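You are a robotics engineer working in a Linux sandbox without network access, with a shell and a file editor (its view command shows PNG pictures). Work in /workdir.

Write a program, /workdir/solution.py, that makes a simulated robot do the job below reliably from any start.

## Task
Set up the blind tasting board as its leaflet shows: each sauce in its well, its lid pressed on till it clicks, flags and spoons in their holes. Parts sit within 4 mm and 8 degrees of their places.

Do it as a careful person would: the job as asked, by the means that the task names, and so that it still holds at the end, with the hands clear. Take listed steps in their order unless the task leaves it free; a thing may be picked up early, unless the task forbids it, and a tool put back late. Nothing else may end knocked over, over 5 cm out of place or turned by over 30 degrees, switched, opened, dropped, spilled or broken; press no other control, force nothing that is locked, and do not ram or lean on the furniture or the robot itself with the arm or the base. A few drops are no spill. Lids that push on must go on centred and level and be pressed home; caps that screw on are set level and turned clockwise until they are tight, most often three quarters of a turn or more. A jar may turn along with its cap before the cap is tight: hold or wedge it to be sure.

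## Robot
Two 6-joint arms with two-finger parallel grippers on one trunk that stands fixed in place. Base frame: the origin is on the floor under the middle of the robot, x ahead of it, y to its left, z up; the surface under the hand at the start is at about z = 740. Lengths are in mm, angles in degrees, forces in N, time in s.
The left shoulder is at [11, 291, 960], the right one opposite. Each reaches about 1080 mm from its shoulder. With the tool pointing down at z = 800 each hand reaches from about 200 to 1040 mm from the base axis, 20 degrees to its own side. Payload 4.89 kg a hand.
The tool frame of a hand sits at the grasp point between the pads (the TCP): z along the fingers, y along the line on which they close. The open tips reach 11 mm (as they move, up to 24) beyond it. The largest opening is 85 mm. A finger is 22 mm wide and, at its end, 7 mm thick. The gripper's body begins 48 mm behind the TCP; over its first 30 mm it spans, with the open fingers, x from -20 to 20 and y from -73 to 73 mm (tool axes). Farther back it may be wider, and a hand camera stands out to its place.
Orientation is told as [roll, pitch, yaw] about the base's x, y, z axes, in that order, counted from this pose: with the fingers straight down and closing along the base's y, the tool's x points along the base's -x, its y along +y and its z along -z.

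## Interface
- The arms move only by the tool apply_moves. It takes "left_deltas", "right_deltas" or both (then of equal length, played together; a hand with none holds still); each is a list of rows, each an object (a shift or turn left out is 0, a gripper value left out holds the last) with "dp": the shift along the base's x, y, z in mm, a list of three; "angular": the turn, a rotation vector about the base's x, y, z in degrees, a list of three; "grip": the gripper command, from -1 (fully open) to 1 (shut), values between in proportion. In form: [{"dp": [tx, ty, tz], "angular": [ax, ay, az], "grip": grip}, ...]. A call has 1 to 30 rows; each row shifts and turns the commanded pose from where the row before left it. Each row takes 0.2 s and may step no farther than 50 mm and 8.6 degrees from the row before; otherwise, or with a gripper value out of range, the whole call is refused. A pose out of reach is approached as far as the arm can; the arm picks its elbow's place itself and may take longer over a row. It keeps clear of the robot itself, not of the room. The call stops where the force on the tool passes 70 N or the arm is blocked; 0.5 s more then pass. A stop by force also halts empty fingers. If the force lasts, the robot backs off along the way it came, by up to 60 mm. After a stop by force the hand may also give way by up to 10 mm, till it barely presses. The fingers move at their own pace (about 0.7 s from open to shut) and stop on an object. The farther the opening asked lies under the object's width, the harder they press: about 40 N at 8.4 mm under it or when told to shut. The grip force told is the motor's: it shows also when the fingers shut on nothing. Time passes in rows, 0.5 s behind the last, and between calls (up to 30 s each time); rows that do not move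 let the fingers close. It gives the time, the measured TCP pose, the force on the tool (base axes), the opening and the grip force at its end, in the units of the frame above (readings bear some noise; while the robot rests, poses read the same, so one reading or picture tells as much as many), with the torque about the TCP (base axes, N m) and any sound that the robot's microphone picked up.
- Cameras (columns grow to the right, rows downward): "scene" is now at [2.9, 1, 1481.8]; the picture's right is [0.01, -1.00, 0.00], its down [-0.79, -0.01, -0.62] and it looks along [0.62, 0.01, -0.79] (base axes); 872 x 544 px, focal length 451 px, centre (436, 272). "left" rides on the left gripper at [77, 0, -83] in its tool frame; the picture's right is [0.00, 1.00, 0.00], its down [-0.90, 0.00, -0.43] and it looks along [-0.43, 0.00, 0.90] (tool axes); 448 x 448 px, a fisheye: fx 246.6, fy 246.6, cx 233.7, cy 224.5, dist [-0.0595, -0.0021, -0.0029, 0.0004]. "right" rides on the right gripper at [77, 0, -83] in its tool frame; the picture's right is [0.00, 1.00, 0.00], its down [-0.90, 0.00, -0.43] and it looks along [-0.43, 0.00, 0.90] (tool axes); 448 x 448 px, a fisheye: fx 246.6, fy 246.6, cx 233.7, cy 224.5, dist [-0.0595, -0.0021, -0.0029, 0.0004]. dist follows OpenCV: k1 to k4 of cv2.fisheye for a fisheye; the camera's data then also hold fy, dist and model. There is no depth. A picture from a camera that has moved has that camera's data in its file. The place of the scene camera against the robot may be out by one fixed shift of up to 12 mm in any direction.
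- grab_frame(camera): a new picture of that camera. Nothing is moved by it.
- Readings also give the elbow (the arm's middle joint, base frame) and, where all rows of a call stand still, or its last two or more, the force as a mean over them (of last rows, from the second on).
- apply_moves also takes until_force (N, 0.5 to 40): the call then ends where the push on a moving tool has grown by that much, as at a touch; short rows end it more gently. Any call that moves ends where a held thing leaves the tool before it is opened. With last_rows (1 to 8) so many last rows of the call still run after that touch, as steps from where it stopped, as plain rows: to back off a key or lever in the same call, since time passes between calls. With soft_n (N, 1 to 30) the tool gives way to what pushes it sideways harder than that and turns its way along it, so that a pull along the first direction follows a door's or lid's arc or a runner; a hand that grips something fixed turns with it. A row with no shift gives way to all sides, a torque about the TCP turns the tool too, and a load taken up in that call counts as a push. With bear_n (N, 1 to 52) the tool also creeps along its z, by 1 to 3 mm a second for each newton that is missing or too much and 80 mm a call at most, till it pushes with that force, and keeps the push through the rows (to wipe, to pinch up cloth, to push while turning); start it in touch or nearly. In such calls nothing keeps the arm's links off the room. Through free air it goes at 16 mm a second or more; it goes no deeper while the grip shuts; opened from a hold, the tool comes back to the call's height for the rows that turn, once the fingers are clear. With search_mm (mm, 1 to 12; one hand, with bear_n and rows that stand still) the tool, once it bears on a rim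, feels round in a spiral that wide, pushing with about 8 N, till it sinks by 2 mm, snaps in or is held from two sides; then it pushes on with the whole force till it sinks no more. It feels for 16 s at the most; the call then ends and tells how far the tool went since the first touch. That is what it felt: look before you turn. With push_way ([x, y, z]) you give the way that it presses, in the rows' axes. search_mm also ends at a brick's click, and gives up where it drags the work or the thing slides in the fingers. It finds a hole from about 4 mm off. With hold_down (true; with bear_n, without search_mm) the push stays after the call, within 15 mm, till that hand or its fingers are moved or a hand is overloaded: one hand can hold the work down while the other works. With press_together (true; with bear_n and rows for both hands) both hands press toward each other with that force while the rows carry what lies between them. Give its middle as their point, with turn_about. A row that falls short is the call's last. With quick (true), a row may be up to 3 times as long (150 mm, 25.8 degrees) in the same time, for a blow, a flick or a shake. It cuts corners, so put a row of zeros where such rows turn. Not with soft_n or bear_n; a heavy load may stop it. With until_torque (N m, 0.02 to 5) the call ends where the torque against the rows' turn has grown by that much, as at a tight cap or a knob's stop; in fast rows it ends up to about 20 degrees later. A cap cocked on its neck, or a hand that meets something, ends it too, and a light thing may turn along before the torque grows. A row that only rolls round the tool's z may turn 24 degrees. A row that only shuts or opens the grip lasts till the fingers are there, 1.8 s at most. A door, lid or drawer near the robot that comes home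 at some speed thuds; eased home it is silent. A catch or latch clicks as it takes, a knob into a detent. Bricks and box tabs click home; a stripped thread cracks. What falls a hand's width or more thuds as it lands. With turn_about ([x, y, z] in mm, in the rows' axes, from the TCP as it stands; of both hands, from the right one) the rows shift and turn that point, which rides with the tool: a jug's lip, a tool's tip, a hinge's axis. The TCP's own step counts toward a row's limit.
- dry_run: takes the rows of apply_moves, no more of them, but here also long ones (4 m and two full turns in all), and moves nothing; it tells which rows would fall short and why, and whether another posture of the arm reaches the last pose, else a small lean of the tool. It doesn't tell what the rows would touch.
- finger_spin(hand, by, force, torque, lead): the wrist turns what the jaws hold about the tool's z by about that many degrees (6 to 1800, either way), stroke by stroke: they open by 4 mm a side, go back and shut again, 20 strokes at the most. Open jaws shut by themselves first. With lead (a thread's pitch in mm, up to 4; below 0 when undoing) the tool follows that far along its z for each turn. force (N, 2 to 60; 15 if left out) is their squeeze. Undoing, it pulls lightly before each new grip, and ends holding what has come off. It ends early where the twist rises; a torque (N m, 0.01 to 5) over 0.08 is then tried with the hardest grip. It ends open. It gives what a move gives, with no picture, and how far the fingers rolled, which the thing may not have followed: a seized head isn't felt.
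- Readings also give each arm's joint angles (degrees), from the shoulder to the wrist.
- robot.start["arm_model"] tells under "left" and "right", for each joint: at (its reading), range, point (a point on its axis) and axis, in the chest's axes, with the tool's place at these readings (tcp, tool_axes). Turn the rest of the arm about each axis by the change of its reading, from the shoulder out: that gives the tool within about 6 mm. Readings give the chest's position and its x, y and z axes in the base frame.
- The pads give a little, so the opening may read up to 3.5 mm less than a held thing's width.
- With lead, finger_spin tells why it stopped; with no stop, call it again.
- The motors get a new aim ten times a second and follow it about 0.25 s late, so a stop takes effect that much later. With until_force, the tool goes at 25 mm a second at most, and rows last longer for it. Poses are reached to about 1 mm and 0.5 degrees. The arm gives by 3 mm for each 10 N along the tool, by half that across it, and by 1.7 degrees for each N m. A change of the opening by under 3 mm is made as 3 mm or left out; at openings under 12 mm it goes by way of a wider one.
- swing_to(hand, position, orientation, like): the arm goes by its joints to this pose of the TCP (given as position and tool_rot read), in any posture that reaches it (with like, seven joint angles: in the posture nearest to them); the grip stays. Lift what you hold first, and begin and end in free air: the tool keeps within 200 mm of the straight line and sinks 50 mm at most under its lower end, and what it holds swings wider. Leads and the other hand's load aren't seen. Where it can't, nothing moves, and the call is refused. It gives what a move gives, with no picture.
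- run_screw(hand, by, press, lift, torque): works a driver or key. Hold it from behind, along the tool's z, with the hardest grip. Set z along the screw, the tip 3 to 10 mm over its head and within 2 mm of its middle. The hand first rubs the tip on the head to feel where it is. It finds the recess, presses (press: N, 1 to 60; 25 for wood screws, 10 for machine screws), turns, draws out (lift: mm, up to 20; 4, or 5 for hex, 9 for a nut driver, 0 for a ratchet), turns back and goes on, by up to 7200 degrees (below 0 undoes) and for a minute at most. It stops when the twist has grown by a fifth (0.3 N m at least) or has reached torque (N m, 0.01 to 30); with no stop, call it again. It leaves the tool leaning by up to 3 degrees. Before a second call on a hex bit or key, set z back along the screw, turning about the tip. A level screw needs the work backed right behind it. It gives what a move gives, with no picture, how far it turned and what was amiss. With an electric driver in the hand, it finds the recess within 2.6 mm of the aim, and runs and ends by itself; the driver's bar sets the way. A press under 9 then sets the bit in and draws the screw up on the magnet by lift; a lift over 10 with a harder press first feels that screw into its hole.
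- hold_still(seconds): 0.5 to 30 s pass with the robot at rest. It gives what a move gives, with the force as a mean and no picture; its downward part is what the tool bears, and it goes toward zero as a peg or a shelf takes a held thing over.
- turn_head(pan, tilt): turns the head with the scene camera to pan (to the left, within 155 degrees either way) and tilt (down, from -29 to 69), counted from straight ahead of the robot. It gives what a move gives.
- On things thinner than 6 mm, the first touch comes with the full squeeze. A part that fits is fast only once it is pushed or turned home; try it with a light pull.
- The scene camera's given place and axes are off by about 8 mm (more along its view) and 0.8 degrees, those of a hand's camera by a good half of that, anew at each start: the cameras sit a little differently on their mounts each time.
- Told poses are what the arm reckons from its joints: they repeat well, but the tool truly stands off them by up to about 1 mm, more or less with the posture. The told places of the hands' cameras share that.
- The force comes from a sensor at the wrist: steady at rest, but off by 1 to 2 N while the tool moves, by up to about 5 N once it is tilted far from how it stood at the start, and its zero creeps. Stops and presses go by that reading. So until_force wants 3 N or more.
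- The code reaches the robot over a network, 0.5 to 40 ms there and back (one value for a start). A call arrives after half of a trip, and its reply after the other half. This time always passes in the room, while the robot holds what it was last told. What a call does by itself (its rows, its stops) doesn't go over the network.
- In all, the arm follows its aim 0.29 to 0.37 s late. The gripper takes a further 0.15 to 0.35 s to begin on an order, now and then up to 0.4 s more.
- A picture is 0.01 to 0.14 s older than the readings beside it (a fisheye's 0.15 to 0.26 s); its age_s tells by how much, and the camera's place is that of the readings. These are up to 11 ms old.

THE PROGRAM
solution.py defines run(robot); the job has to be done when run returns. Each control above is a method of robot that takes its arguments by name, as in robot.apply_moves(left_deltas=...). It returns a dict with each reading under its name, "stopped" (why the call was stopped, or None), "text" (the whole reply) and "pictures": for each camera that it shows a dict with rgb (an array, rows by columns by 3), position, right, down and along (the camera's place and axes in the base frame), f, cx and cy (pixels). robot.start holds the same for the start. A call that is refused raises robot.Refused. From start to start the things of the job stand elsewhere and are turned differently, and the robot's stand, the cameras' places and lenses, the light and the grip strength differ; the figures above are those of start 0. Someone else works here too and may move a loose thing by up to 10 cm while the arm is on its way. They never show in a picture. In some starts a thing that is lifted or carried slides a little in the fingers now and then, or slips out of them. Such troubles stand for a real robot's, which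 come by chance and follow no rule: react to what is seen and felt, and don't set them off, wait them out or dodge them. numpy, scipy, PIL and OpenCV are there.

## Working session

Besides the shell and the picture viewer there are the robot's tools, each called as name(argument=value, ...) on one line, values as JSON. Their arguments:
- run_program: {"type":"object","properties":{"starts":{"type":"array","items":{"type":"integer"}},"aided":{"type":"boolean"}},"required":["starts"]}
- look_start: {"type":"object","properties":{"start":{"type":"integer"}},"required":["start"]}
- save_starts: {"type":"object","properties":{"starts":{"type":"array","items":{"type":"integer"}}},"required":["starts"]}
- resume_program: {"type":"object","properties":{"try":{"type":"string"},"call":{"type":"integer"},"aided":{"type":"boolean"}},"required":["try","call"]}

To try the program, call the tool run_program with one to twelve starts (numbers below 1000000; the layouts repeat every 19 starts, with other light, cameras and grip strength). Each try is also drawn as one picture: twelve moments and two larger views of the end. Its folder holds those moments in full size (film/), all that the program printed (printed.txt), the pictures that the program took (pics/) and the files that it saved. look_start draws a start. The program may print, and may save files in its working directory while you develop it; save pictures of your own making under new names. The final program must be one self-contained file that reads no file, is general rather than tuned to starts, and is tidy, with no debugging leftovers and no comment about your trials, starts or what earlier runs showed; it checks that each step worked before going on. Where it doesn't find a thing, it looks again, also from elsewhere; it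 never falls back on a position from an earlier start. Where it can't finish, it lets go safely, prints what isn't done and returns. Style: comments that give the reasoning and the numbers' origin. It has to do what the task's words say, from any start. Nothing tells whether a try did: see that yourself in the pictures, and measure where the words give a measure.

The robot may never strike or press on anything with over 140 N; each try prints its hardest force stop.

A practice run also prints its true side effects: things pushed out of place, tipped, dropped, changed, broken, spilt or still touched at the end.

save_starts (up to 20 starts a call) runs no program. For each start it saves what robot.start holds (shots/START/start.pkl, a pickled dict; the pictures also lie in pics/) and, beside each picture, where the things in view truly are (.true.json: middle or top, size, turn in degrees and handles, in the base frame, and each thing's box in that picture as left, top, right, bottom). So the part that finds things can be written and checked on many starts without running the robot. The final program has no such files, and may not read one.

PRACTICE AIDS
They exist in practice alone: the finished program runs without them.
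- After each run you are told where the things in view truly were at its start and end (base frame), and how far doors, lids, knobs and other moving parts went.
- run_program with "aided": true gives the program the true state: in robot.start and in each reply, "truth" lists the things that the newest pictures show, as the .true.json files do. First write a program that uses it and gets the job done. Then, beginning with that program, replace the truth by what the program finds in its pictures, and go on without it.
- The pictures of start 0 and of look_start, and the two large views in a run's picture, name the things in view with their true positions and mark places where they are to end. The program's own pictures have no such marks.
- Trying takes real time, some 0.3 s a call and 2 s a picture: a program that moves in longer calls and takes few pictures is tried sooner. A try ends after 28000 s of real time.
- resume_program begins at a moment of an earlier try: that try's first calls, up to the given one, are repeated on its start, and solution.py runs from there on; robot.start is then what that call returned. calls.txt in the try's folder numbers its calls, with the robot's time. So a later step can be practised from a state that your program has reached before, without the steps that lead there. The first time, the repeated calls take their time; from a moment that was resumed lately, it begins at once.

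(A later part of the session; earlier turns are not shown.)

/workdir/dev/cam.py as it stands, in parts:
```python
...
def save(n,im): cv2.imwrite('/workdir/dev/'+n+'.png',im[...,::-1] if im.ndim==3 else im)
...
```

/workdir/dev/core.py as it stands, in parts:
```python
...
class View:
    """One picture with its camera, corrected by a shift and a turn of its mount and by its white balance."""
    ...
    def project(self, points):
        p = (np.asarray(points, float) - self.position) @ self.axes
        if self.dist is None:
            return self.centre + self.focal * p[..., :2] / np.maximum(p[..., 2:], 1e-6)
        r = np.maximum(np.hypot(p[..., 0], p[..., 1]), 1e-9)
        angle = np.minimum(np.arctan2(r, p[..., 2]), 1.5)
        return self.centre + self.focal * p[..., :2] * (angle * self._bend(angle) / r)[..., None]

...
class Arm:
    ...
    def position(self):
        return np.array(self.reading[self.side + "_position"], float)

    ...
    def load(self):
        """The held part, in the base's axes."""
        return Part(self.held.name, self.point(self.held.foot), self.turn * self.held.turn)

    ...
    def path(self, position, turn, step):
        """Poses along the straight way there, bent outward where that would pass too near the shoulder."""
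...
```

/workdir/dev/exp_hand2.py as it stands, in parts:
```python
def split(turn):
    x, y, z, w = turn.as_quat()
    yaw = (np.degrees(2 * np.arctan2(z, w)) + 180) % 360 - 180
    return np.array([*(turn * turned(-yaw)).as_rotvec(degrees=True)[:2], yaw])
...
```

run_program(starts=[1057,1058,1059,1060,1061,1062,1063])

```text
start 1057: the program ran to its end; ended at 1384 s after 972 calls; force stops 0; side effects: none; picture: runs/026_start1057/film.png
truly, at the start (base frame, mm): barbecue sauce sample middle [429.0, -130.0, 760.0], turned -40.0 degrees; pink flag middle [595.0, 98.0, 786.0], turned -94.0 degrees; mustard sample middle [440.0, -232.0, 760.0], turned 95.0 degrees; blue flag middle [602.0, 230.0, 786.0], turned -94.0 degrees; ketchup sample middle [299.0, -76.0, 760.0], turned -100.0 degrees; white flag middle [587.0, 7.0, 786.0], turned -94.0 degrees; relish sample middle [504.0, -133.0, 760.0], turned 104.0 degrees; purple flag middle [602.0, 182.0, 786.0], turned -94.0 degrees; burger sauce sample middle [303.0, 97.0, 760.0], turned 170.0 degrees; black flag middle [590.0, 50.0, 786.0], turned -94.0 degrees; mayonnaise sample middle [366.0, -215.0, 760.0], turned 35.0 degrees; teal flag middle [596.0, 138.0, 786.0], turned -94.0 degrees; tasting spoon middle [584.0, -36.0, 798.0], turned -94.0 degrees; tasting spoon middle [581.0, -79.0, 798.0], turned -94.0 degrees; sample lid middle [620.0, 387.0, 746.0], turned -46.0 degrees; sample lid middle [490.0, 344.0, 746.0], turned -58.0 degrees
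truly, at the end (base frame, mm): barbecue sauce sample middle [485.0, 230.0, 774.0], turned -40.0 degrees; pink flag middle [484.0, 189.0, 788.0], turned -90.0 degrees; mustard sample middle [483.0, 139.0, 774.0], turned 80.0 degrees; blue flag middle [484.0, 95.0, 788.0], turned -90.0 degrees; ketchup sample middle [485.0, 45.0, 774.0], turned -101.0 degrees; white flag middle [484.0, 1.0, 788.0], turned -90.0 degrees; relish sample middle [420.0, 231.0, 774.0], turned 105.0 degrees; purple flag middle [420.0, 185.0, 788.0], turned -90.0 degrees; burger sauce sample middle [421.0, 137.0, 774.0], turned 169.0 degrees; black flag middle [420.0, 93.0, 788.0], turned -90.0 degrees; mayonnaise sample middle [421.0, 46.0, 774.0], turned 32.0 degrees; teal flag middle [420.0, 1.0, 788.0], turned -90.0 degrees; tasting spoon middle [485.0, -37.0, 800.0], turned -90.0 degrees; tasting spoon middle [418.0, -37.0, 800.0], turned -90.0 degrees; sample lid middle [421.0, 137.0, 793.0], turned -46.0 degrees; sample lid middle [483.0, 139.0, 793.0], turned -57.0 degrees

start 1058: the program ran to its end; ended at 1452 s after 1032 calls; force stops 0; side effects: none; picture: runs/026_start1058/film.png
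truly, at the start (base frame, mm): barbecue sauce sample middle [632.0, -20.0, 760.0], turned 107.0 degrees; pink flag middle [540.0, 150.0, 786.0], turned -89.0 degrees; mustard sample middle [505.0, -104.0, 760.0], turned 2.0 degrees; blue flag middle [536.0, 282.0, 786.0], turned -89.0 degrees; ketchup sample middle [342.0, -130.0, 760.0], turned -118.0 degrees; white flag middle [540.0, 58.0, 786.0], turned -89.0 degrees; relish sample middle [454.0, -210.0, 760.0], turned 66.0 degrees; purple flag middle [540.0, 234.0, 786.0], turned -89.0 degrees; burger sauce sample middle [279.0, -215.0, 760.0], turned 43.0 degrees; black flag middle [539.0, 102.0, 786.0], turned -89.0 degrees; mayonnaise sample middle [254.0, -49.0, 760.0], turned 62.0 degrees; teal flag middle [538.0, 190.0, 786.0], turned -89.0 degrees; tasting spoon middle [541.0, 16.0, 798.0], turned -89.0 degrees; tasting spoon middle [541.0, -28.0, 798.0], turned -89.0 degrees; sample lid middle [266.0, 155.0, 746.0], turned -123.0 degrees; sample lid middle [338.0, 358.0, 746.0], turned -123.0 degrees
truly, at the end (base frame, mm): barbecue sauce sample middle [434.0, 230.0, 774.0], turned 123.0 degrees; pink flag middle [433.0, 189.0, 788.0], turned -91.0 degrees; mustard sample middle [434.0, 138.0, 774.0], turned 2.0 degrees; blue flag middle [433.0, 97.0, 788.0], turned -90.0 degrees; ketchup sample middle [434.0, 47.0, 774.0], turned -117.0 degrees; white flag middle [434.0, 2.0, 788.0], turned -90.0 degrees; relish sample middle [369.0, 230.0, 774.0], turned 66.0 degrees; purple flag middle [370.0, 185.0, 788.0], turned -90.0 degrees; burger sauce sample middle [370.0, 137.0, 774.0], turned 77.0 degrees; black flag middle [371.0, 93.0, 788.0], turned -90.0 degrees; mayonnaise sample middle [370.0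, 47.0, 774.0], turned 62.0 degrees; teal flag middle [370.0, 1.0, 788.0], turned -90.0 degrees; tasting spoon middle [370.0, -37.0, 800.0], turned -90.0 degrees; tasting spoon middle [434.0, -37.0, 800.0], turned -90.0 degrees; sample lid middle [434.0, 47.0, 793.0], turned -138.0 degrees; sample lid middle [434.0, 230.0, 793.0], turned -123.0 degrees

start 1059: the program ran to its end; ended at 1322 s after 972 calls; force stops 0; side effects: none; picture: runs/026_start1059/film.png
truly, at the start (base frame, mm): barbecue sauce sample middle [684.0, -66.0, 760.0], turned 148.0 degrees; pink flag middle [588.0, -74.0, 786.0], turned -82.0 degrees; mustard sample middle [333.0, -351.0, 760.0], turned 171.0 degrees; blue flag middle [567.0, 56.0, 786.0], turned -82.0 degrees; ketchup sample middle [478.0, -291.0, 760.0], turned -67.0 degrees; white flag middle [599.0, -165.0, 786.0], turned -82.0 degrees; relish sample middle [319.0, -78.0, 760.0], turned 111.0 degrees; purple flag middle [577.0, 9.0, 786.0], turned -82.0 degrees; burger sauce sample middle [346.0, -221.0, 760.0], turned -92.0 degrees; black flag middle [593.0, -122.0, 786.0], turned -82.0 degrees; mayonnaise sample middle [437.0, -203.0, 760.0], turned -115.0 degrees; teal flag middle [580.0, -35.0, 786.0], turned -82.0 degrees; tasting spoon middle [606.0, -207.0, 798.0], turned -82.0 degrees; tasting spoon middle [612.0, -251.0, 798.0], turned -82.0 degrees; sample lid middle [609.0, 257.0, 746.0], turned 179.0 degrees; sample lid middle [415.0, 244.0, 746.0], turned -65.0 degrees
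truly, at the end (base frame, mm): barbecue sauce sample middle [484.0, 130.0, 774.0], turned 162.0 degrees; pink flag middle [484.0, 89.0, 788.0], turned -90.0 degrees; mustard sample middle [484.0, 38.0, 774.0], turned -145.0 degrees; blue flag middle [484.0, -3.0, 788.0], turned -90.0 degrees; ketchup sample middle [484.0, -54.0, 774.0], turned -72.0 degrees; white flag middle [486.0, -99.0, 788.0], turned -90.0 degrees; relish sample middle [420.0, 130.0, 774.0], turned 111.0 degrees; purple flag middle [419.0, 85.0, 788.0], turned -90.0 degrees; burger sauce sample middle [420.0, 38.0, 774.0], turned -92.0 degrees; black flag middle [420.0, -7.0, 788.0], turned -90.0 degrees; mayonnaise sample middle [420.0, -54.0, 774.0], turned -160.0 degrees; teal flag middle [420.0, -99.0, 788.0], turned -90.0 degrees; tasting spoon middle [484.0, -137.0, 800.0], turned -90.0 degrees; tasting spoon middle [420.0, -137.0, 800.0], turned -90.0 degrees; sample lid middle [420.0, -54.0, 793.0], turned -136.0 degrees; sample lid middle [484.0, 130.0, 793.0], turned -65.0 degrees

start 1060: the program ran to its end; ended at 1768 s after 1209 calls; force stops 0; side effects: none; picture: runs/026_start1060/film.png
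truly, at the start (base frame, mm): barbecue sauce sample middle [331.0, -140.0, 760.0], turned 23.0 degrees; pink flag middle [611.0, 115.0, 786.0], turned -93.0 degrees; mustard sample middle [566.0, -248.0, 760.0], turned 7.0 degrees; blue flag middle [615.0, 247.0, 786.0], turned -93.0 degrees; ketchup sample middle [323.0, -239.0, 760.0], turned 81.0 degrees; white flag middle [605.0, 24.0, 786.0], turned -93.0 degrees; relish sample middle [458.0, -163.0, 760.0], turned -111.0 degrees; purple flag middle [616.0, 199.0, 786.0], turned -93.0 degrees; burger sauce sample middle [303.0, 77.0, 760.0], turned -172.0 degrees; black flag middle [606.0, 67.0, 786.0], turned -93.0 degrees; mayonnaise sample middle [582.0, -126.0, 760.0], turned -158.0 degrees; teal flag middle [611.0, 155.0, 786.0], turned -93.0 degrees; tasting spoon middle [603.0, -19.0, 798.0], turned -93.0 degrees; tasting spoon middle [601.0, -63.0, 798.0], turned -93.0 degrees; sample lid middle [539.0, 400.0, 746.0], turned 91.0 degrees; sample lid middle [340.0, 385.0, 746.0], turned -136.0 degrees
truly, at the end (base frame, mm): barbecue sauce sample middle [484.0, 229.0, 774.0], turned -52.0 degrees; pink flag middle [483.0, 189.0, 788.0], turned -91.0 degrees; mustard sample middle [484.0, 138.0, 774.0], turned 7.0 degrees; blue flag middle [485.0, 97.0, 788.0], turned -91.0 degrees; ketchup sample middle [483.0, 45.0, 774.0], turned 96.0 degrees; white flag middle [484.0, 1.0, 788.0], turned -90.0 degrees; relish sample middle [420.0, 230.0, 774.0], turned -111.0 degrees; purple flag middle [420.0, 186.0, 788.0], turned -90.0 degrees; burger sauce sample middle [421.0, 138.0, 774.0], turned -172.0 degrees; black flag middle [421.0, 93.0, 788.0], turned -90.0 degrees; mayonnaise sample middle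 [420.0, 45.0, 774.0], turned 173.0 degrees; teal flag middle [420.0, 1.0, 788.0], turned -90.0 degrees; tasting spoon middle [484.0, -37.0, 800.0], turned -90.0 degrees; tasting spoon middle [420.0, -38.0, 800.0], turned -90.0 degrees; sample lid middle [421.0, 138.0, 793.0], turned 90.0 degrees; sample lid middle [420.0, 45.0, 793.0], turned -147.0 degrees

start 1061: the program ran to its end; ended at 1314 s after 989 calls; force stops 0; side effects: none; picture: runs/026_start1061/film.png
truly, at the start (base frame, mm): barbecue sauce sample middle [480.0, -248.0, 760.0], turned 104.0 degrees; pink flag middle [567.0, 185.0, 786.0], turned -88.0 degrees; mustard sample middle [643.0, -75.0, 760.0], turned -23.0 degrees; blue flag middle [560.0, 317.0, 786.0], turned -88.0 degrees; ketchup sample middle [303.0, 174.0, 760.0], turned -49.0 degrees; white flag middle [569.0, 94.0, 786.0], turned -88.0 degrees; relish sample middle [557.0, -249.0, 760.0], turned -8.0 degrees; purple flag middle [565.0, 270.0, 786.0], turned -88.0 degrees; burger sauce sample middle [563.0, -158.0, 760.0], turned -48.0 degrees; black flag middle [567.0, 138.0, 786.0], turned -88.0 degrees; mayonnaise sample middle [287.0, -120.0, 760.0], turned -76.0 degrees; teal flag middle [564.0, 226.0, 786.0], turned -88.0 degrees; tasting spoon middle [571.0, 52.0, 798.0], turned -88.0 degrees; tasting spoon middle [572.0, 8.0, 798.0], turned -88.0 degrees; sample lid middle [302.0, 339.0, 746.0], turned 103.0 degrees; sample lid middle [373.0, 416.0, 746.0], turned -62.0 degrees
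truly, at the end (base frame, mm): barbecue sauce sample middle [485.0, 230.0, 774.0], turned 136.0 degrees; pink flag middle [484.0, 188.0, 788.0], turned -90.0 degrees; mustard sample middle [484.0, 138.0, 774.0], turned -23.0 degrees; blue flag middle [484.0, 97.0, 788.0], turned -90.0 degrees; ketchup sample middle [485.0, 46.0, 774.0], turned -49.0 degrees; white flag middle [483.0, 1.0, 788.0], turned -90.0 degrees; relish sample middle [420.0, 229.0, 774.0], turned -9.0 degrees; purple flag middle [420.0, 185.0, 788.0], turned -90.0 degrees; burger sauce sample middle [420.0, 138.0, 774.0], turned -48.0 degrees; black flag middle [420.0, 94.0, 788.0], turned -90.0 degrees; mayonnaise sample middle [421.0, 46.0, 774.0], turned -76.0 degrees; teal flag middle [420.0, 1.0, 788.0], turned -90.0 degrees; tasting spoon middle [420.0, -37.0, 800.0], turned -90.0 degrees; tasting spoon middle [481.0, -38.0, 800.0], turned -90.0 degrees; sample lid middle [485.0, 230.0, 793.0], turned 60.0 degrees; sample lid middle [421.0, 46.0, 793.0], turned -63.0 degrees

start 1062: the program ran to its end; ended at 1267 s after 983 calls; force stops 0; side effects: none; picture: runs/026_start1062/film.png
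truly, at the start (base frame, mm): barbecue sauce sample middle [265.0, 64.0, 760.0], turned 22.0 degrees; pink flag middle [507.0, 143.0, 786.0], turned -90.0 degrees; mustard sample middle [636.0, -303.0, 760.0], turned 159.0 degrees; blue flag middle [504.0, 275.0, 786.0], turned -90.0 degrees; ketchup sample middle [282.0, -54.0, 760.0], turned -139.0 degrees; white flag middle [505.0, 51.0, 786.0], turned -90.0 degrees; relish sample middle [386.0, -231.0, 760.0], turned 76.0 degrees; purple flag middle [508.0, 227.0, 786.0], turned -90.0 degrees; burger sauce sample middle [282.0, -216.0, 760.0], turned 125.0 degrees; black flag middle [505.0, 95.0, 786.0], turned -90.0 degrees; mayonnaise sample middle [526.0, -227.0, 760.0], turned -13.0 degrees; teal flag middle [505.0, 183.0, 786.0], turned -90.0 degrees; tasting spoon middle [505.0, 9.0, 798.0], turned -90.0 degrees; tasting spoon middle [505.0, -35.0, 798.0], turned -90.0 degrees; sample lid middle [268.0, 216.0, 746.0], turned 45.0 degrees; sample lid middle [331.0, 329.0, 746.0], turned 85.0 degrees
truly, at the end (base frame, mm): barbecue sauce sample middle [434.0, 180.0, 774.0], turned 98.0 degrees; pink flag middle [434.0, 139.0, 788.0], turned -90.0 degrees; mustard sample middle [434.0, 89.0, 774.0], turned 160.0 degrees; blue flag middle [435.0, 47.0, 788.0], turned -90.0 degrees; ketchup sample middle [435.0, -4.0, 774.0], turned -138.0 degrees; white flag middle [434.0, -49.0, 788.0], turned -90.0 degrees; relish sample middle [370.0, 180.0, 774.0], turned 76.0 degrees; purple flag middle [370.0, 135.0, 788.0], turned -90.0 degrees; burger sauce sample middle [371.0, 88.0, 774.0], turned 124.0 degrees; black flag middle [370.0, 43.0, 788.0], turned -91.0 degrees; mayonnaise sample middle [370.0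, -5.0, 774.0], turned -10.0 degrees; teal flag middle [370.0, -49.0, 788.0], turned -90.0 degrees; tasting spoon middle [434.0, -87.0, 800.0], turned -90.0 degrees; tasting spoon middle [370.0, -88.0, 800.0], turned -90.0 degrees; sample lid middle [434.0, 89.0, 793.0], turned 15.0 degrees; sample lid middle [370.0, -5.0, 793.0], turned 84.0 degrees

start 1063: the program ran to its end; ended at 1373 s after 987 calls; force stops 0; side effects: none; picture: runs/026_start1063/film.png
truly, at the start (base frame, mm): barbecue sauce sample middle [557.0, -208.0, 760.0], turned -6.0 degrees; pink flag middle [600.0, 87.0, 786.0], turned -90.0 degrees; mustard sample middle [674.0, 42.0, 760.0], turned -90.0 degrees; blue flag middle [598.0, 219.0, 786.0], turned -90.0 degrees; ketchup sample middle [310.0, -108.0, 760.0], turned 86.0 degrees; white flag middle [598.0, -5.0, 786.0], turned -90.0 degrees; relish sample middle [475.0, -221.0, 760.0], turned -65.0 degrees; purple flag middle [601.0, 171.0, 786.0], turned -90.0 degrees; burger sauce sample middle [318.0, -311.0, 760.0], turned 138.0 degrees; black flag middle [598.0, 39.0, 786.0], turned -90.0 degrees; mayonnaise sample middle [641.0, -309.0, 760.0], turned 98.0 degrees; teal flag middle [598.0, 127.0, 786.0], turned -90.0 degrees; tasting spoon middle [598.0, -47.0, 798.0], turned -90.0 degrees; tasting spoon middle [598.0, -91.0, 798.0], turned -90.0 degrees; sample lid middle [449.0, 303.0, 746.0], turned 164.0 degrees; sample lid middle [304.0, -16.0, 746.0], turned -55.0 degrees
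truly, at the end (base frame, mm): barbecue sauce sample middle [484.0, 129.0, 774.0], turned 24.0 degrees; pink flag middle [484.0, 89.0, 788.0], turned -90.0 degrees; mustard sample middle [484.0, 38.0, 774.0], turned -86.0 degrees; blue flag middle [484.0, -3.0, 788.0], turned -90.0 degrees; ketchup sample middle [484.0, -54.0, 774.0], turned 86.0 degrees; white flag middle [484.0, -99.0, 788.0], turned -90.0 degrees; relish sample middle [420.0, 130.0, 774.0], turned -65.0 degrees; purple flag middle [420.0, 85.0, 788.0], turned -90.0 degrees; burger sauce sample middle [420.0, 37.0, 774.0], turned 138.0 degrees; black flag middle [420.0, -7.0, 788.0], turned -90.0 degrees; mayonnaise sample middle [421.0, -54.0, 774.0], turned 100.0 degrees; teal flag middle [420.0, -99.0, 788.0], turned -90.0 degrees; tasting spoon middle [481.0, -138.0, 800.0], turned -90.0 degrees; tasting spoon middle [419.0, -136.0, 800.0], turned -89.0 degrees; sample lid middle [484.0, 129.0, 793.0], turned 179.0 degrees; sample lid middle [484.0, -54.0, 793.0], turned -100.0 degrees
```

```bash
cd /workdir/runs; for d in 026*; do echo "$d printed: [$(cat $d/printed.txt)]"; done; md5sum /workdir/solution.py
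```

```text
026_start1057 printed: []
026_start1058 printed: []
026_start1059 printed: []
026_start1060 printed: []
026_start1061 printed: []
026_start1062 printed: []
026_start1063 printed: []
54701ba4c488de61612da388005a18c8  /workdir/solution.py
```

run_program(starts=[1064,1065,1066,1067,1068,1069,1070])

```text
start 1064: the program ran to its end; ended at 1311 s after 959 calls; force stops 0; side effects: none; picture: runs/027_start1064/film.png
truly, at the start (base frame, mm): barbecue sauce sample middle [428.0, -156.0, 760.0], turned -122.0 degrees; pink flag middle [696.0, 5.0, 786.0], turned -94.0 degrees; mustard sample middle [775.0, -54.0, 760.0], turned -137.0 degrees; blue flag middle [703.0, 136.0, 786.0], turned -94.0 degrees; ketchup sample middle [423.0, -246.0, 760.0], turned -168.0 degrees; white flag middle [688.0, -87.0, 786.0], turned -94.0 degrees; relish sample middle [764.0, -266.0, 760.0], turned 95.0 degrees; purple flag middle [704.0, 89.0, 786.0], turned -94.0 degrees; burger sauce sample middle [493.0, -257.0, 760.0], turned 111.0 degrees; black flag middle [691.0, -43.0, 786.0], turned -94.0 degrees; mayonnaise sample middle [616.0, -267.0, 760.0], turned 169.0 degrees; teal flag middle [697.0, 45.0, 786.0], turned -94.0 degrees; tasting spoon middle [685.0, -129.0, 798.0], turned -94.0 degrees; tasting spoon middle [682.0, -173.0, 798.0], turned -94.0 degrees; sample lid middle [715.0, 254.0, 746.0], turned -80.0 degrees; sample lid middle [409.0, -65.0, 746.0], turned -96.0 degrees
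truly, at the end (base frame, mm): barbecue sauce sample middle [584.0, 129.0, 774.0], turned 178.0 degrees; pink flag middle [583.0, 89.0, 788.0], turned -90.0 degrees; mustard sample middle [585.0, 38.0, 774.0], turned -137.0 degrees; blue flag middle [584.0, -3.0, 788.0], turned -90.0 degrees; ketchup sample middle [583.0, -54.0, 774.0], turned -167.0 degrees; white flag middle [584.0, -99.0, 788.0], turned -90.0 degrees; relish sample middle [520.0, 131.0, 774.0], turned 94.0 degrees; purple flag middle [521.0, 85.0, 788.0], turned -90.0 degrees; burger sauce sample middle [521.0, 38.0, 774.0], turned 111.0 degrees; black flag middle [521.0, -7.0, 788.0], turned -90.0 degrees; mayonnaise sample middle [521.0, -54.0, 774.0], turned 169.0 degrees; teal flag middle [521.0, -99.0, 788.0], turned -90.0 degrees; tasting spoon middle [520.0, -137.0, 800.0], turned -90.0 degrees; tasting spoon middle [582.0, -137.0, 800.0], turned -89.0 degrees; sample lid middle [521.0, 38.0, 793.0], turned -110.0 degrees; sample lid middle [583.0, -54.0, 793.0], turned -141.0 degrees

start 1065: the program ran to its end; ended at 1320 s after 972 calls; force stops 0; side effects: none; picture: runs/027_start1065/film.png
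truly, at the start (base frame, mm): barbecue sauce sample middle [427.0, -169.0, 760.0], turned -19.0 degrees; pink flag middle [608.0, 88.0, 786.0], turned -75.0 degrees; mustard sample middle [330.0, -252.0, 760.0], turned 175.0 degrees; blue flag middle [572.0, 215.0, 786.0], turned -75.0 degrees; ketchup sample middle [626.0, -190.0, 760.0], turned 31.0 degrees; white flag middle [630.0, -1.0, 786.0], turned -75.0 degrees; relish sample middle [513.0, -262.0, 760.0], turned -79.0 degrees; purple flag middle [588.0, 170.0, 786.0], turned -75.0 degrees; burger sauce sample middle [296.0, 17.0, 760.0], turned -168.0 degrees; black flag middle [619.0, 42.0, 786.0], turned -75.0 degrees; mayonnaise sample middle [317.0, -110.0, 760.0], turned 102.0 degrees; teal flag middle [596.0, 127.0, 786.0], turned -75.0 degrees; tasting spoon middle [642.0, -41.0, 798.0], turned -75.0 degrees; tasting spoon middle [653.0, -84.0, 798.0], turned -75.0 degrees; sample lid middle [303.0, 158.0, 746.0], turned -119.0 degrees; sample lid middle [397.0, 359.0, 746.0], turned -55.0 degrees
truly, at the end (base frame, mm): barbecue sauce sample middle [485.0, 180.0, 774.0], turned 26.0 degrees; pink flag middle [484.0, 139.0, 788.0], turned -90.0 degrees; mustard sample middle [484.0, 88.0, 774.0], turned 175.0 degrees; blue flag middle [484.0, 46.0, 788.0], turned -90.0 degrees; ketchup sample middle [484.0, -5.0, 774.0], turned 32.0 degrees; white flag middle [484.0, -49.0, 788.0], turned -90.0 degrees; relish sample middle [420.0, 180.0, 774.0], turned -79.0 degrees; purple flag middle [421.0, 137.0, 788.0], turned -90.0 degrees; burger sauce sample middle [420.0, 88.0, 774.0], turned -168.0 degrees; black flag middle [420.0, 43.0, 788.0], turned -90.0 degrees; mayonnaise sample middle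 [421.0, -4.0, 774.0], turned 101.0 degrees; teal flag middle [420.0, -49.0, 788.0], turned -90.0 degrees; tasting spoon middle [484.0, -87.0, 800.0], turned -90.0 degrees; tasting spoon middle [421.0, -87.0, 800.0], turned -90.0 degrees; sample lid middle [484.0, -5.0, 793.0], turned -62.0 degrees; sample lid middle [421.0, -4.0, 793.0], turned -40.0 degrees

start 1066: the program ran to its end; ended at 1378 s after 1010 calls; force stops 0; side effects: none; picture: runs/027_start1066/film.png
truly, at the start (base frame, mm): barbecue sauce sample middle [348.0, -47.0, 760.0], turned 40.0 degrees; pink flag middle [641.0, -27.0, 786.0], turned -90.0 degrees; mustard sample middle [397.0, -261.0, 760.0], turned -95.0 degrees; blue flag middle [638.0, 105.0, 786.0], turned -90.0 degrees; ketchup sample middle [619.0, -274.0, 760.0], turned -139.0 degrees; white flag middle [639.0, -119.0, 786.0], turned -90.0 degrees; relish sample middle [719.0, -264.0, 760.0], turned 98.0 degrees; purple flag middle [641.0, 57.0, 786.0], turned -90.0 degrees; burger sauce sample middle [379.0, -134.0, 760.0], turned 58.0 degrees; black flag middle [639.0, -75.0, 786.0], turned -90.0 degrees; mayonnaise sample middle [597.0, -400.0, 760.0], turned 24.0 degrees; teal flag middle [639.0, 13.0, 786.0], turned -90.0 degrees; tasting spoon middle [639.0, -161.0, 798.0], turned -90.0 degrees; tasting spoon middle [639.0, -205.0, 798.0], turned -90.0 degrees; sample lid middle [365.0, 86.0, 746.0], turned -145.0 degrees; sample lid middle [601.0, 189.0, 746.0], turned 106.0 degrees
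truly, at the end (base frame, mm): barbecue sauce sample middle [535.0, 80.0, 774.0], turned -5.0 degrees; pink flag middle [535.0, 39.0, 788.0], turned -90.0 degrees; mustard sample middle [534.0, -12.0, 774.0], turned -95.0 degrees; blue flag middle [536.0, -54.0, 788.0], turned -90.0 degrees; ketchup sample middle [535.0, -104.0, 774.0], turned -153.0 degrees; white flag middle [535.0, -149.0, 788.0], turned -90.0 degrees; relish sample middle [471.0, 80.0, 774.0], turned 99.0 degrees; purple flag middle [471.0, 35.0, 788.0], turned -90.0 degrees; burger sauce sample middle [471.0, -12.0, 774.0], turned 58.0 degrees; black flag middle [471.0, -57.0, 788.0], turned -90.0 degrees; mayonnaise sample middle [471.0, -104.0, 774.0], turned 24.0 degrees; teal flag middle [471.0, -149.0, 788.0], turned -90.0 degrees; tasting spoon middle [535.0, -187.0, 800.0], turned -90.0 degrees; tasting spoon middle [469.0, -187.0, 800.0], turned -89.0 degrees; sample lid middle [534.0, -12.0, 793.0], turned -160.0 degrees; sample lid middle [535.0, 80.0, 793.0], turned 106.0 degrees

start 1067: the program ran to its end; ended at 1541 s after 1124 calls; force stops 0; side effects: none; picture: runs/027_start1067/film.png
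truly, at the start (base frame, mm): barbecue sauce sample middle [665.0, -284.0, 760.0], turned 115.0 degrees; pink flag middle [540.0, -16.0, 786.0], turned -87.0 degrees; mustard sample middle [478.0, -270.0, 760.0], turned 163.0 degrees; blue flag middle [532.0, 116.0, 786.0], turned -88.0 degrees; ketchup sample middle [275.0, -125.0, 760.0], turned 4.0 degrees; white flag middle [543.0, -107.0, 786.0], turned -87.0 degrees; relish sample middle [395.0, -232.0, 760.0], turned 9.0 degrees; purple flag middle [537.0, 69.0, 786.0], turned -88.0 degrees; burger sauce sample middle [246.0, -254.0, 760.0], turned 105.0 degrees; black flag middle [540.0, -64.0, 786.0], turned -87.0 degrees; mayonnaise sample middle [315.0, -267.0, 760.0], turned -170.0 degrees; teal flag middle [536.0, 24.0, 786.0], turned -87.0 degrees; tasting spoon middle [545.0, -150.0, 798.0], turned -87.0 degrees; tasting spoon middle [547.0, -194.0, 798.0], turned -87.0 degrees; sample lid middle [305.0, 348.0, 746.0], turned -176.0 degrees; sample lid middle [641.0, 261.0, 746.0], turned 113.0 degrees
truly, at the end (base frame, mm): barbecue sauce sample middle [434.0, 130.0, 774.0], turned 117.0 degrees; pink flag middle [435.0, 86.0, 788.0], turned -91.0 degrees; mustard sample middle [434.0, 37.0, 774.0], turned 163.0 degrees; blue flag middle [433.0, -3.0, 788.0], turned -90.0 degrees; ketchup sample middle [434.0, -54.0, 774.0], turned 4.0 degrees; white flag middle [434.0, -99.0, 788.0], turned -90.0 degrees; relish sample middle [370.0, 130.0, 774.0], turned 9.0 degrees; purple flag middle [370.0, 85.0, 788.0], turned -90.0 degrees; burger sauce sample middle [370.0, 37.0, 774.0], turned 135.0 degrees; black flag middle [369.0, -7.0, 788.0], turned -90.0 degrees; mayonnaise sample middle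 [371.0, -54.0, 774.0], turned 174.0 degrees; teal flag middle [370.0, -99.0, 788.0], turned -90.0 degrees; tasting spoon middle [432.0, -136.0, 800.0], turned -90.0 degrees; tasting spoon middle [370.0, -137.0, 800.0], turned -90.0 degrees; sample lid middle [370.0, 37.0, 793.0], turned -176.0 degrees; sample lid middle [434.0, 130.0, 793.0], turned 114.0 degrees

start 1068: the program ran to its end; ended at 1346 s after 1027 calls; force stops 0; side effects: none; picture: runs/027_start1068/film.png
truly, at the start (base frame, mm): barbecue sauce sample middle [649.0, -111.0, 760.0], turned 71.0 degrees; pink flag middle [625.0, 163.0, 786.0], turned -91.0 degrees; mustard sample middle [386.0, -159.0, 760.0], turned 74.0 degrees; blue flag middle [625.0, 295.0, 786.0], turned -91.0 degrees; ketchup sample middle [373.0, -27.0, 760.0], turned -167.0 degrees; white flag middle [622.0, 72.0, 786.0], turned -91.0 degrees; relish sample middle [452.0, -275.0, 760.0], turned 65.0 degrees; purple flag middle [628.0, 248.0, 786.0], turned -91.0 degrees; burger sauce sample middle [374.0, -306.0, 760.0], turned -179.0 degrees; black flag middle [623.0, 116.0, 786.0], turned -91.0 degrees; mayonnaise sample middle [587.0, -292.0, 760.0], turned -28.0 degrees; teal flag middle [624.0, 204.0, 786.0], turned -91.0 degrees; tasting spoon middle [622.0, 29.0, 798.0], turned -91.0 degrees; tasting spoon middle [621.0, -15.0, 798.0], turned -91.0 degrees; sample lid middle [360.0, 93.0, 746.0], turned 44.0 degrees; sample lid middle [609.0, 376.0, 746.0], turned 149.0 degrees
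truly, at the end (base frame, mm): barbecue sauce sample middle [534.0, 180.0, 774.0], turned 71.0 degrees; pink flag middle [534.0, 139.0, 788.0], turned -90.0 degrees; mustard sample middle [535.0, 88.0, 774.0], turned 74.0 degrees; blue flag middle [533.0, 47.0, 788.0], turned -90.0 degrees; ketchup sample middle [535.0, -4.0, 774.0], turned -168.0 degrees; white flag middle [532.0, -45.0, 788.0], turned -77.0 degrees; relish sample middle [470.0, 180.0, 774.0], turned 64.0 degrees; purple flag middle [471.0, 135.0, 788.0], turned -90.0 degrees; burger sauce sample middle [470.0, 87.0, 774.0], turned -149.0 degrees; black flag middle [470.0, 43.0, 788.0], turned -90.0 degrees; mayonnaise sample middle [471.0, -4.0, 774.0], turned -29.0 degrees; teal flag middle [471.0, -49.0, 788.0], turned -90.0 degrees; tasting spoon middle [472.0, -86.0, 800.0], turned -90.0 degrees; tasting spoon middle [534.0, -86.0, 800.0], turned -90.0 degrees; sample lid middle [535.0, -4.0, 793.0], turned 28.0 degrees; sample lid middle [470.0, 180.0, 793.0], turned 146.0 degrees

start 1069: the program ran to its end; ended at 1304 s after 925 calls; force stops 0; side effects: none; picture: runs/027_start1069/film.png
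truly, at the start (base frame, mm): barbecue sauce sample middle [530.0, -180.0, 760.0], turned -13.0 degrees; pink flag middle [548.0, 65.0, 786.0], turned -77.0 degrees; mustard sample middle [324.0, -312.0, 760.0], turned -79.0 degrees; blue flag middle [515.0, 193.0, 786.0], turned -77.0 degrees; ketchup sample middle [576.0, -370.0, 760.0], turned -7.0 degrees; white flag middle [567.0, -24.0, 786.0], turned -77.0 degrees; relish sample middle [647.0, -270.0, 760.0], turned 14.0 degrees; purple flag middle [529.0, 148.0, 786.0], turned -77.0 degrees; burger sauce sample middle [275.0, -141.0, 760.0], turned -53.0 degrees; black flag middle [557.0, 18.0, 786.0], turned -77.0 degrees; mayonnaise sample middle [560.0, -288.0, 760.0], turned -105.0 degrees; teal flag middle [537.0, 104.0, 786.0], turned -77.0 degrees; tasting spoon middle [577.0, -65.0, 798.0], turned -77.0 degrees; tasting spoon middle [587.0, -108.0, 798.0], turned -77.0 degrees; sample lid middle [600.0, 265.0, 746.0], turned -20.0 degrees; sample lid middle [256.0, 70.0, 746.0], turned 38.0 degrees
truly, at the end (base frame, mm): barbecue sauce sample middle [434.0, 131.0, 774.0], turned -13.0 degrees; pink flag middle [434.0, 89.0, 788.0], turned -90.0 degrees; mustard sample middle [434.0, 38.0, 774.0], turned -79.0 degrees; blue flag middle [434.0, -3.0, 788.0], turned -90.0 degrees; ketchup sample middle [434.0, -55.0, 774.0], turned -7.0 degrees; white flag middle [433.0, -99.0, 788.0], turned -90.0 degrees; relish sample middle [370.0, 129.0, 774.0], turned 14.0 degrees; purple flag middle [370.0, 85.0, 788.0], turned -90.0 degrees; burger sauce sample middle [370.0, 38.0, 774.0], turned -54.0 degrees; black flag middle [369.0, -7.0, 788.0], turned -90.0 degrees; mayonnaise sample middle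 [371.0, -55.0, 774.0], turned -105.0 degrees; teal flag middle [369.0, -98.0, 788.0], turned -90.0 degrees; tasting spoon middle [434.0, -137.0, 800.0], turned -90.0 degrees; tasting spoon middle [370.0, -137.0, 800.0], turned -90.0 degrees; sample lid middle [371.0, -55.0, 793.0], turned -20.0 degrees; sample lid middle [434.0, -55.0, 793.0], turned 83.0 degrees

start 1070: the program ran to its end; ended at 1439 s after 1031 calls; force stops 0; side effects: none; picture: runs/027_start1070/film.png
truly, at the start (base frame, mm): barbecue sauce sample middle [668.0, 58.0, 760.0], turned 88.0 degrees; pink flag middle [587.0, 197.0, 786.0], turned -92.0 degrees; mustard sample middle [652.0, -45.0, 760.0], turned -37.0 degrees; blue flag middle [589.0, 329.0, 786.0], turned -92.0 degrees; ketchup sample middle [321.0, -5.0, 760.0], turned 63.0 degrees; white flag middle [582.0, 105.0, 786.0], turned -92.0 degrees; relish sample middle [433.0, -192.0, 760.0], turned 35.0 degrees; purple flag middle [591.0, 281.0, 786.0], turned -92.0 degrees; burger sauce sample middle [468.0, -89.0, 760.0], turned -94.0 degrees; black flag middle [584.0, 149.0, 786.0], turned -92.0 degrees; mayonnaise sample middle [649.0, -138.0, 760.0], turned 17.0 degrees; teal flag middle [587.0, 237.0, 786.0], turned -92.0 degrees; tasting spoon middle [581.0, 63.0, 798.0], turned -92.0 degrees; tasting spoon middle [580.0, 19.0, 798.0], turned -92.0 degrees; sample lid middle [661.0, 435.0, 746.0], turned 104.0 degrees; sample lid middle [300.0, 191.0, 746.0], turned 8.0 degrees
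truly, at the end (base frame, mm): barbecue sauce sample middle [484.0, 279.0, 774.0], turned 102.0 degrees; pink flag middle [484.0, 239.0, 788.0], turned -91.0 degrees; mustard sample middle [484.0, 188.0, 774.0], turned -24.0 degrees; blue flag middle [484.0, 147.0, 788.0], turned -90.0 degrees; ketchup sample middle [484.0, 96.0, 774.0], turned 93.0 degrees; white flag middle [484.0, 51.0, 788.0], turned -90.0 degrees; relish sample middle [420.0, 279.0, 774.0], turned 34.0 degrees; purple flag middle [420.0, 235.0, 788.0], turned -90.0 degrees; burger sauce sample middle [420.0, 188.0, 774.0], turned -94.0 degrees; black flag middle [420.0, 143.0, 788.0], turned -91.0 degrees; mayonnaise sample middle [420.0, 96.0, 774.0], turned 14.0 degrees; teal flag middle [422.0, 54.0, 788.0], turned -91.0 degrees; tasting spoon middle [484.0, 14.0, 800.0], turned -90.0 degrees; tasting spoon middle [419.0, 13.0, 800.0], turned -90.0 degrees; sample lid middle [420.0, 279.0, 793.0], turned 104.0 degrees; sample lid middle [484.0, 188.0, 793.0], turned 23.0 degrees
```

```bash
cd /workdir/runs; for d in 027*; do echo "$d printed: [$(cat $d/printed.txt)]"; done; ls 027_start1068/pics | wc -l; ls 027_start1068/pics | tail -90 | tr '\n' ' '; ls 027_start1068/film; tail -330 027_start1068/calls.txt | awk '{printf "%s:%s:%s ", $1,$2,substr($4,1,2)}'
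```

```text
027_start1064 printed: []
027_start1065 printed: []
027_start1066 printed: []
027_start1067 printed: []
027_start1068 printed: []
027_start1069 printed: []
027_start1070 printed: []
356
737_left.json 737_left.png 741_left.json 741_left.png 744_left.json 744_left.png 747_left.json 747_left.png 752_left.json 752_left.png 760_left.json 760_left.png 765_left.json 765_left.png 775_left.json 775_left.png 778_left.json 778_left.png 782_left.json 782_left.png 787_left.json 787_left.png 795_left.json 795_left.png 801_left.json 801_left.png 815_left.json 815_left.png 818_left.json 818_left.png 823_left.json 823_left.png 828_left.json 828_left.png 836_left.json 836_left.png 841_left.json 841_left.png 850_left.json 850_left.png 853_left.json 853_left.png 857_left.json 857_left.png 862_left.json 862_left.png 870_left.json 870_left.png 875_left.json 875_left.png 889_left.json 889_left.png 892_left.json 892_left.png 896_left.json 896_left.png 901_left.json 901_left.png 909_left.json 909_left.png 914_left.json 914_left.png 928_left.json 928_left.png 931_left.json 931_left.png 935_left.json 935_left.png 939_left.json 939_left.png 948_left.json 948_left.png 953_left.json 953_left.png 962_left.json 962_left.png 965_left.json 965_left.png 969_left.json 969_left.png 973_left.json 973_left.png 981_left.json 981_left.png 987_left.json 987_left.png 990_left.json 990_left.png 995_left.json 995_left.png 00_0s.png
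01_52s.png
02_92s.png
03_149s.png
04_210s.png
05_329s.png
06_455s.png
07_661s.png
08_772s.png
09_970s.png
10_1136s.png
11_1346s.png
698:873.6:gr 699:875.5:ap 700:878.7:ap 701:883.9:ap 702:885.5:ap 703:887.3:ap 704:888.3:ap 705:889.1:ap 706:889.1:gr 707:892.3:ap 708:893.3:ap 709:894.1:ap 710:894.9:ap 711:894.9:gr 712:895.7:ap 713:896.5:ap 714:901.9:ap 715:902.9:ap 716:903.9:ap 717:905.5:ap 718:906.4:ap 719:909.4:ap 720:910.2:ap 721:910.2:gr 722:911.8:ap 723:912.6:ap 724:912.6:gr 725:914.6:ap 726:915.4:ap 727:916.2:ap 728:916.2:gr 729:920.4:ap 730:921.4:ap 731:922.2:ap 732:922.2:gr 733:924.2:ap 734:927.2:ap 735:932.4:ap 736:934.0:ap 737:935.8:ap 738:936.8:ap 739:937.5:ap 740:937.6:gr 741:938.6:ap 742:943.8:ap 743:945.0:ap 744:945.7:ap 745:946.5:ap 746:946.5:gr 747:947.4:ap 748:948.2:ap 749:949.0:ap 750:949.8:ap 751:950.6:ap 752:956.0:ap 753:957.2:ap 754:958.2:ap 755:960.0:ap 756:961.1:ap 757:964.1:ap 758:964.9:ap 759:965.7:ap 760:965.7:gr 761:967.5:ap 762:968.2:ap 763:968.3:gr 764:970.2:ap 765:971.0:ap 766:971.8:ap 767:971.8:gr 768:975.9:ap 769:976.9:ap 770:977.7:ap 771:978.5:ap 772:978.5:gr 773:980.5:ap 774:983.5:ap 775:988.7:ap 776:990.1:ap 777:991.9:ap 778:992.9:ap 779:993.6:ap 780:993.7:gr 781:995.9:ap 782:996.7:ap 783:997.5:ap 784:998.2:ap 785:998.2:gr 786:1003.5:ap 787:1004.7:ap 788:1005.7:ap 789:1007.3:ap 790:1008.3:ap 791:1011.3:ap 792:1012.1:ap 793:1012.9:ap 794:1012.9:gr 795:1014.5:ap 796:1015.3:ap 797:1015.3:gr 798:1017.4:ap 799:1018.2:ap 800:1019.0:ap 801:1019.0:gr 802:1022.8:ap 803:1023.8:ap 804:1024.6:ap 805:1024.6:gr 806:1026.8:ap 807:1030.0:ap 808:1035.1:ap 809:1036.5:ap 810:1038.3:ap 811:1039.3:ap 812:1040.1:ap 813:1040.1:gr 814:1045.7:ap 815:1046.9:ap 816:1047.7:ap 817:1048.5:ap 818:1048.5:gr 819:1049.3:ap 820:1050.1:ap 821:1050.9:ap 822:1051.7:ap 823:1052.5:ap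 824:1057.9:ap 825:1059.1:ap 826:1060.1:ap 827:1061.5:ap 828:1062.5:ap 829:1065.8:ap 830:1066.5:ap 831:1067.3:ap 832:1067.3:gr 833:1068.9:ap 834:1069.7:ap 835:1069.7:gr 836:1071.8:ap 837:1072.6:ap 838:1073.4:ap 839:1073.4:gr 840:1077.3:ap 841:1078.3:ap 842:1079.1:ap 843:1079.1:gr 844:1081.0:ap 845:1084.0:ap 846:1089.2:ap 847:1090.6:ap 848:1092.4:ap 849:1093.4:ap 850:1094.2:ap 851:1094.2:gr 852:1097.8:ap 853:1098.6:ap 854:1099.3:ap 855:1100.1:ap 856:1100.2:gr 857:1101.0:ap 858:1101.8:ap 859:1102.6:ap 860:1103.4:ap 861:1104.2:ap 862:1109.6:ap 863:1110.8:ap 864:1111.7:ap 865:1113.3:ap 866:1114.3:ap 867:1117.3:ap 868:1118.1:ap 869:1118.9:ap 870:1118.9:gr 871:1120.5:ap 872:1121.3:ap 873:1121.3:gr 874:1123.3:ap 875:1124.1:ap 876:1124.8:ap 877:1124.9:gr 878:1128.9:ap 879:1129.9:ap 880:1130.7:ap 881:1130.7:gr 882:1132.6:ap 883:1135.8:ap 884:1141.0:ap 885:1142.6:ap 886:1144.4:ap 887:1145.4:ap 888:1146.2:ap 889:1146.2:gr 890:1150.0:ap 891:1150.8:ap 892:1151.5:ap 893:1152.3:ap 894:1152.3:gr 895:1157.3:ap 896:1158.5:ap 897:1159.7:ap 898:1161.3:ap 899:1162.3:ap 900:1165.3:ap 901:1166.1:ap 902:1166.9:ap 903:1166.9:gr 904:1168.5:ap 905:1169.3:ap 906:1169.3:gr 907:1171.3:ap 908:1172.1:ap 909:1172.9:ap 910:1172.9:gr 911:1176.7:ap 912:1177.7:ap 913:1178.5:ap 914:1178.5:gr 915:1180.6:ap 916:1183.9:ap 917:1189.1:ap 918:1190.5:ap 919:1192.3:ap 920:1193.3:ap 921:1194.1:ap 922:1194.1:gr 923:1196.7:ap 924:1197.5:ap 925:1198.3:ap 926:1199.1:ap 927:1199.1:gr 928:1200.3:ap 929:1201.1:ap 930:1201.1:gr 931:1202.0:ap 932:1203.9:ap 933:1204.9:ap 934:1205.7:ap 935:1205.7:gr 936:1206.5:ap 937:1207.3:ap 938:1209.8:ap 939:1213.3:ap 940:1214.3:ap 941:1215.3:ap 942:1216.7:ap 943:1218.1:ap 944:1219.3:ap 945:1220.7:ap 946:1221.7:ap 947:1224.8:ap 948:1225.6:ap 949:1225.7:gr 950:1227.2:ap 951:1228.0:ap 952:1228.0:gr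 953:1230.0:ap 954:1230.8:ap 955:1231.6:ap 956:1231.6:gr 957:1235.6:ap 958:1236.5:ap 959:1237.3:ap 960:1237.3:gr 961:1239.3:ap 962:1242.3:ap 963:1247.5:ap 964:1248.8:ap 965:1250.6:ap 966:1251.6:ap 967:1252.4:ap 968:1252.4:gr 969:1256.2:ap 970:1257.2:ap 971:1258.0:ap 972:1258.8:ap 973:1258.8:gr 974:1259.7:ap 975:1260.5:ap 976:1261.2:ap 977:1262.0:ap 978:1263.2:ap 979:1281.8:ap 980:1282.8:ap 981:1283.9:ap 982:1285.7:ap 983:1287.0:ap 984:1288.8:ap 985:1289.8:ap 986:1292.8:ap 987:1293.6:ap 988:1294.4:ap 989:1294.4:gr 990:1296.0:ap 991:1296.8:ap 992:1296.8:gr 993:1298.8:ap 994:1299.5:ap 995:1300.3:ap 996:1300.3:gr 997:1304.6:ap 998:1306.4:ap 999:1308.6:ap 1000:1309.3:ap 1001:1310.5:ap 1002:1311.7:ap 1003:1312.7:ap 1004:1314.1:ap 1005:1317.3:ap 1006:1319.5:ap 1007:1320.3:ap 1008:1321.1:ap 1009:1321.9:ap 1010:1322.7:ap 1011:1323.4:ap 1012:1324.6:ap 1013:1325.8:ap 1014:1327.0:ap 1015:1328.6:ap 1016:1329.6:ap 1017:1332.6:ap 1018:1333.4:ap 1019:1333.4:gr 1020:1335.0:ap 1021:1335.8:ap 1022:1335.8:gr 1023:1337.8:ap 1024:1338.5:ap 1025:1339.3:ap 1026:1339.3:gr 1027:1346.3:ap 
```

```bash
cd /workdir/dev; cat > crop.py <<'EOF'
import sys,glob,json,os
from core import *
from PIL import Image,ImageDraw
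run,lo,hi=sys.argv[1],int(sys.argv[2]),int(sys.argv[3]); P=np.array(list(map(float,sys.argv[4].split(','))))
tiles=[]
for f in sorted(glob.glob(f'/workdir/runs/{run}/pics/*.json'),key=lambda f:int(os.path.basename(f).split('_')[0])):
    n=int(os.path.basename(f).split('_')[0])
    if not lo<=n<=hi: continue
    p=json.load(open(f)); p={k:(np.array(v) if isinstance(v,list) else v) for k,v in p.items()}
    p['rgb']=np.array(Image.open(f[:-5]+'.png').convert('RGB'))
    v=View(p); u=v.project(P); d=np.linalg.norm(v.position-P); h=int(246*55/d)
    im=Image.fromarray(p['rgb']).crop((int(u[0]-h),int(u[1]-h),int(u[0]+h),int(u[1]+h))).resize((200,200),Image.BICUBIC)
    ImageDraw.Draw(im).text((2,2),f'{n} z{v.position[2]:.0f}',fill='yellow'); tiles.append(im)
W=7; M=Image.new('RGB',(200*W,200*((len(tiles)+W-1)//W)))
for k,t in enumerate(tiles): M.paste(t,(200*(k%W),200*(k//W)))
M.save('/workdir/dev/m1.png')
EOF
python crop.py 027_start1068 850 999 534,-55,815
```

```text
(no output)
```

View /workdir/dev/m1.png

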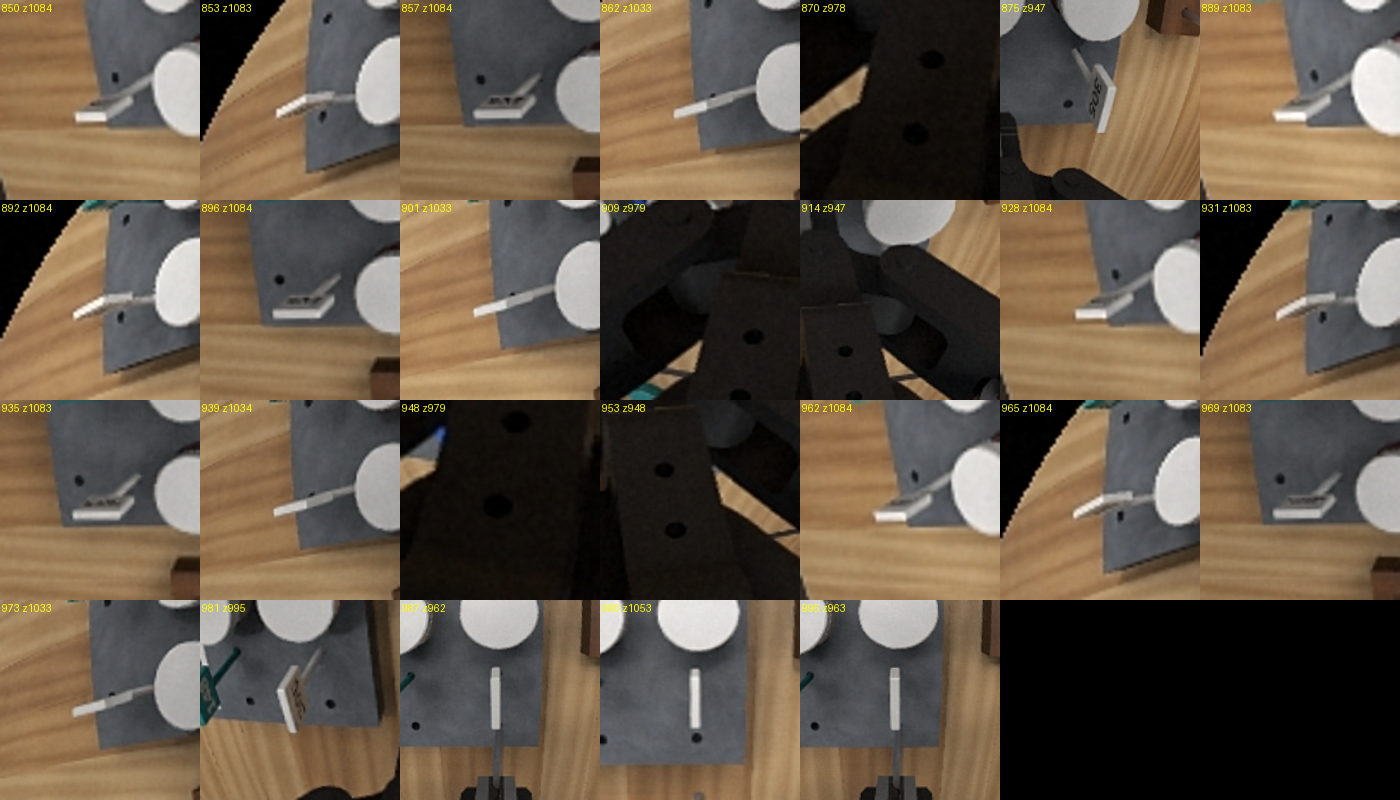

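```bash
cd /workdir/dev; python crop.py 027_start1068 995 1200 534,-55,815
```

```text
(no output)
```

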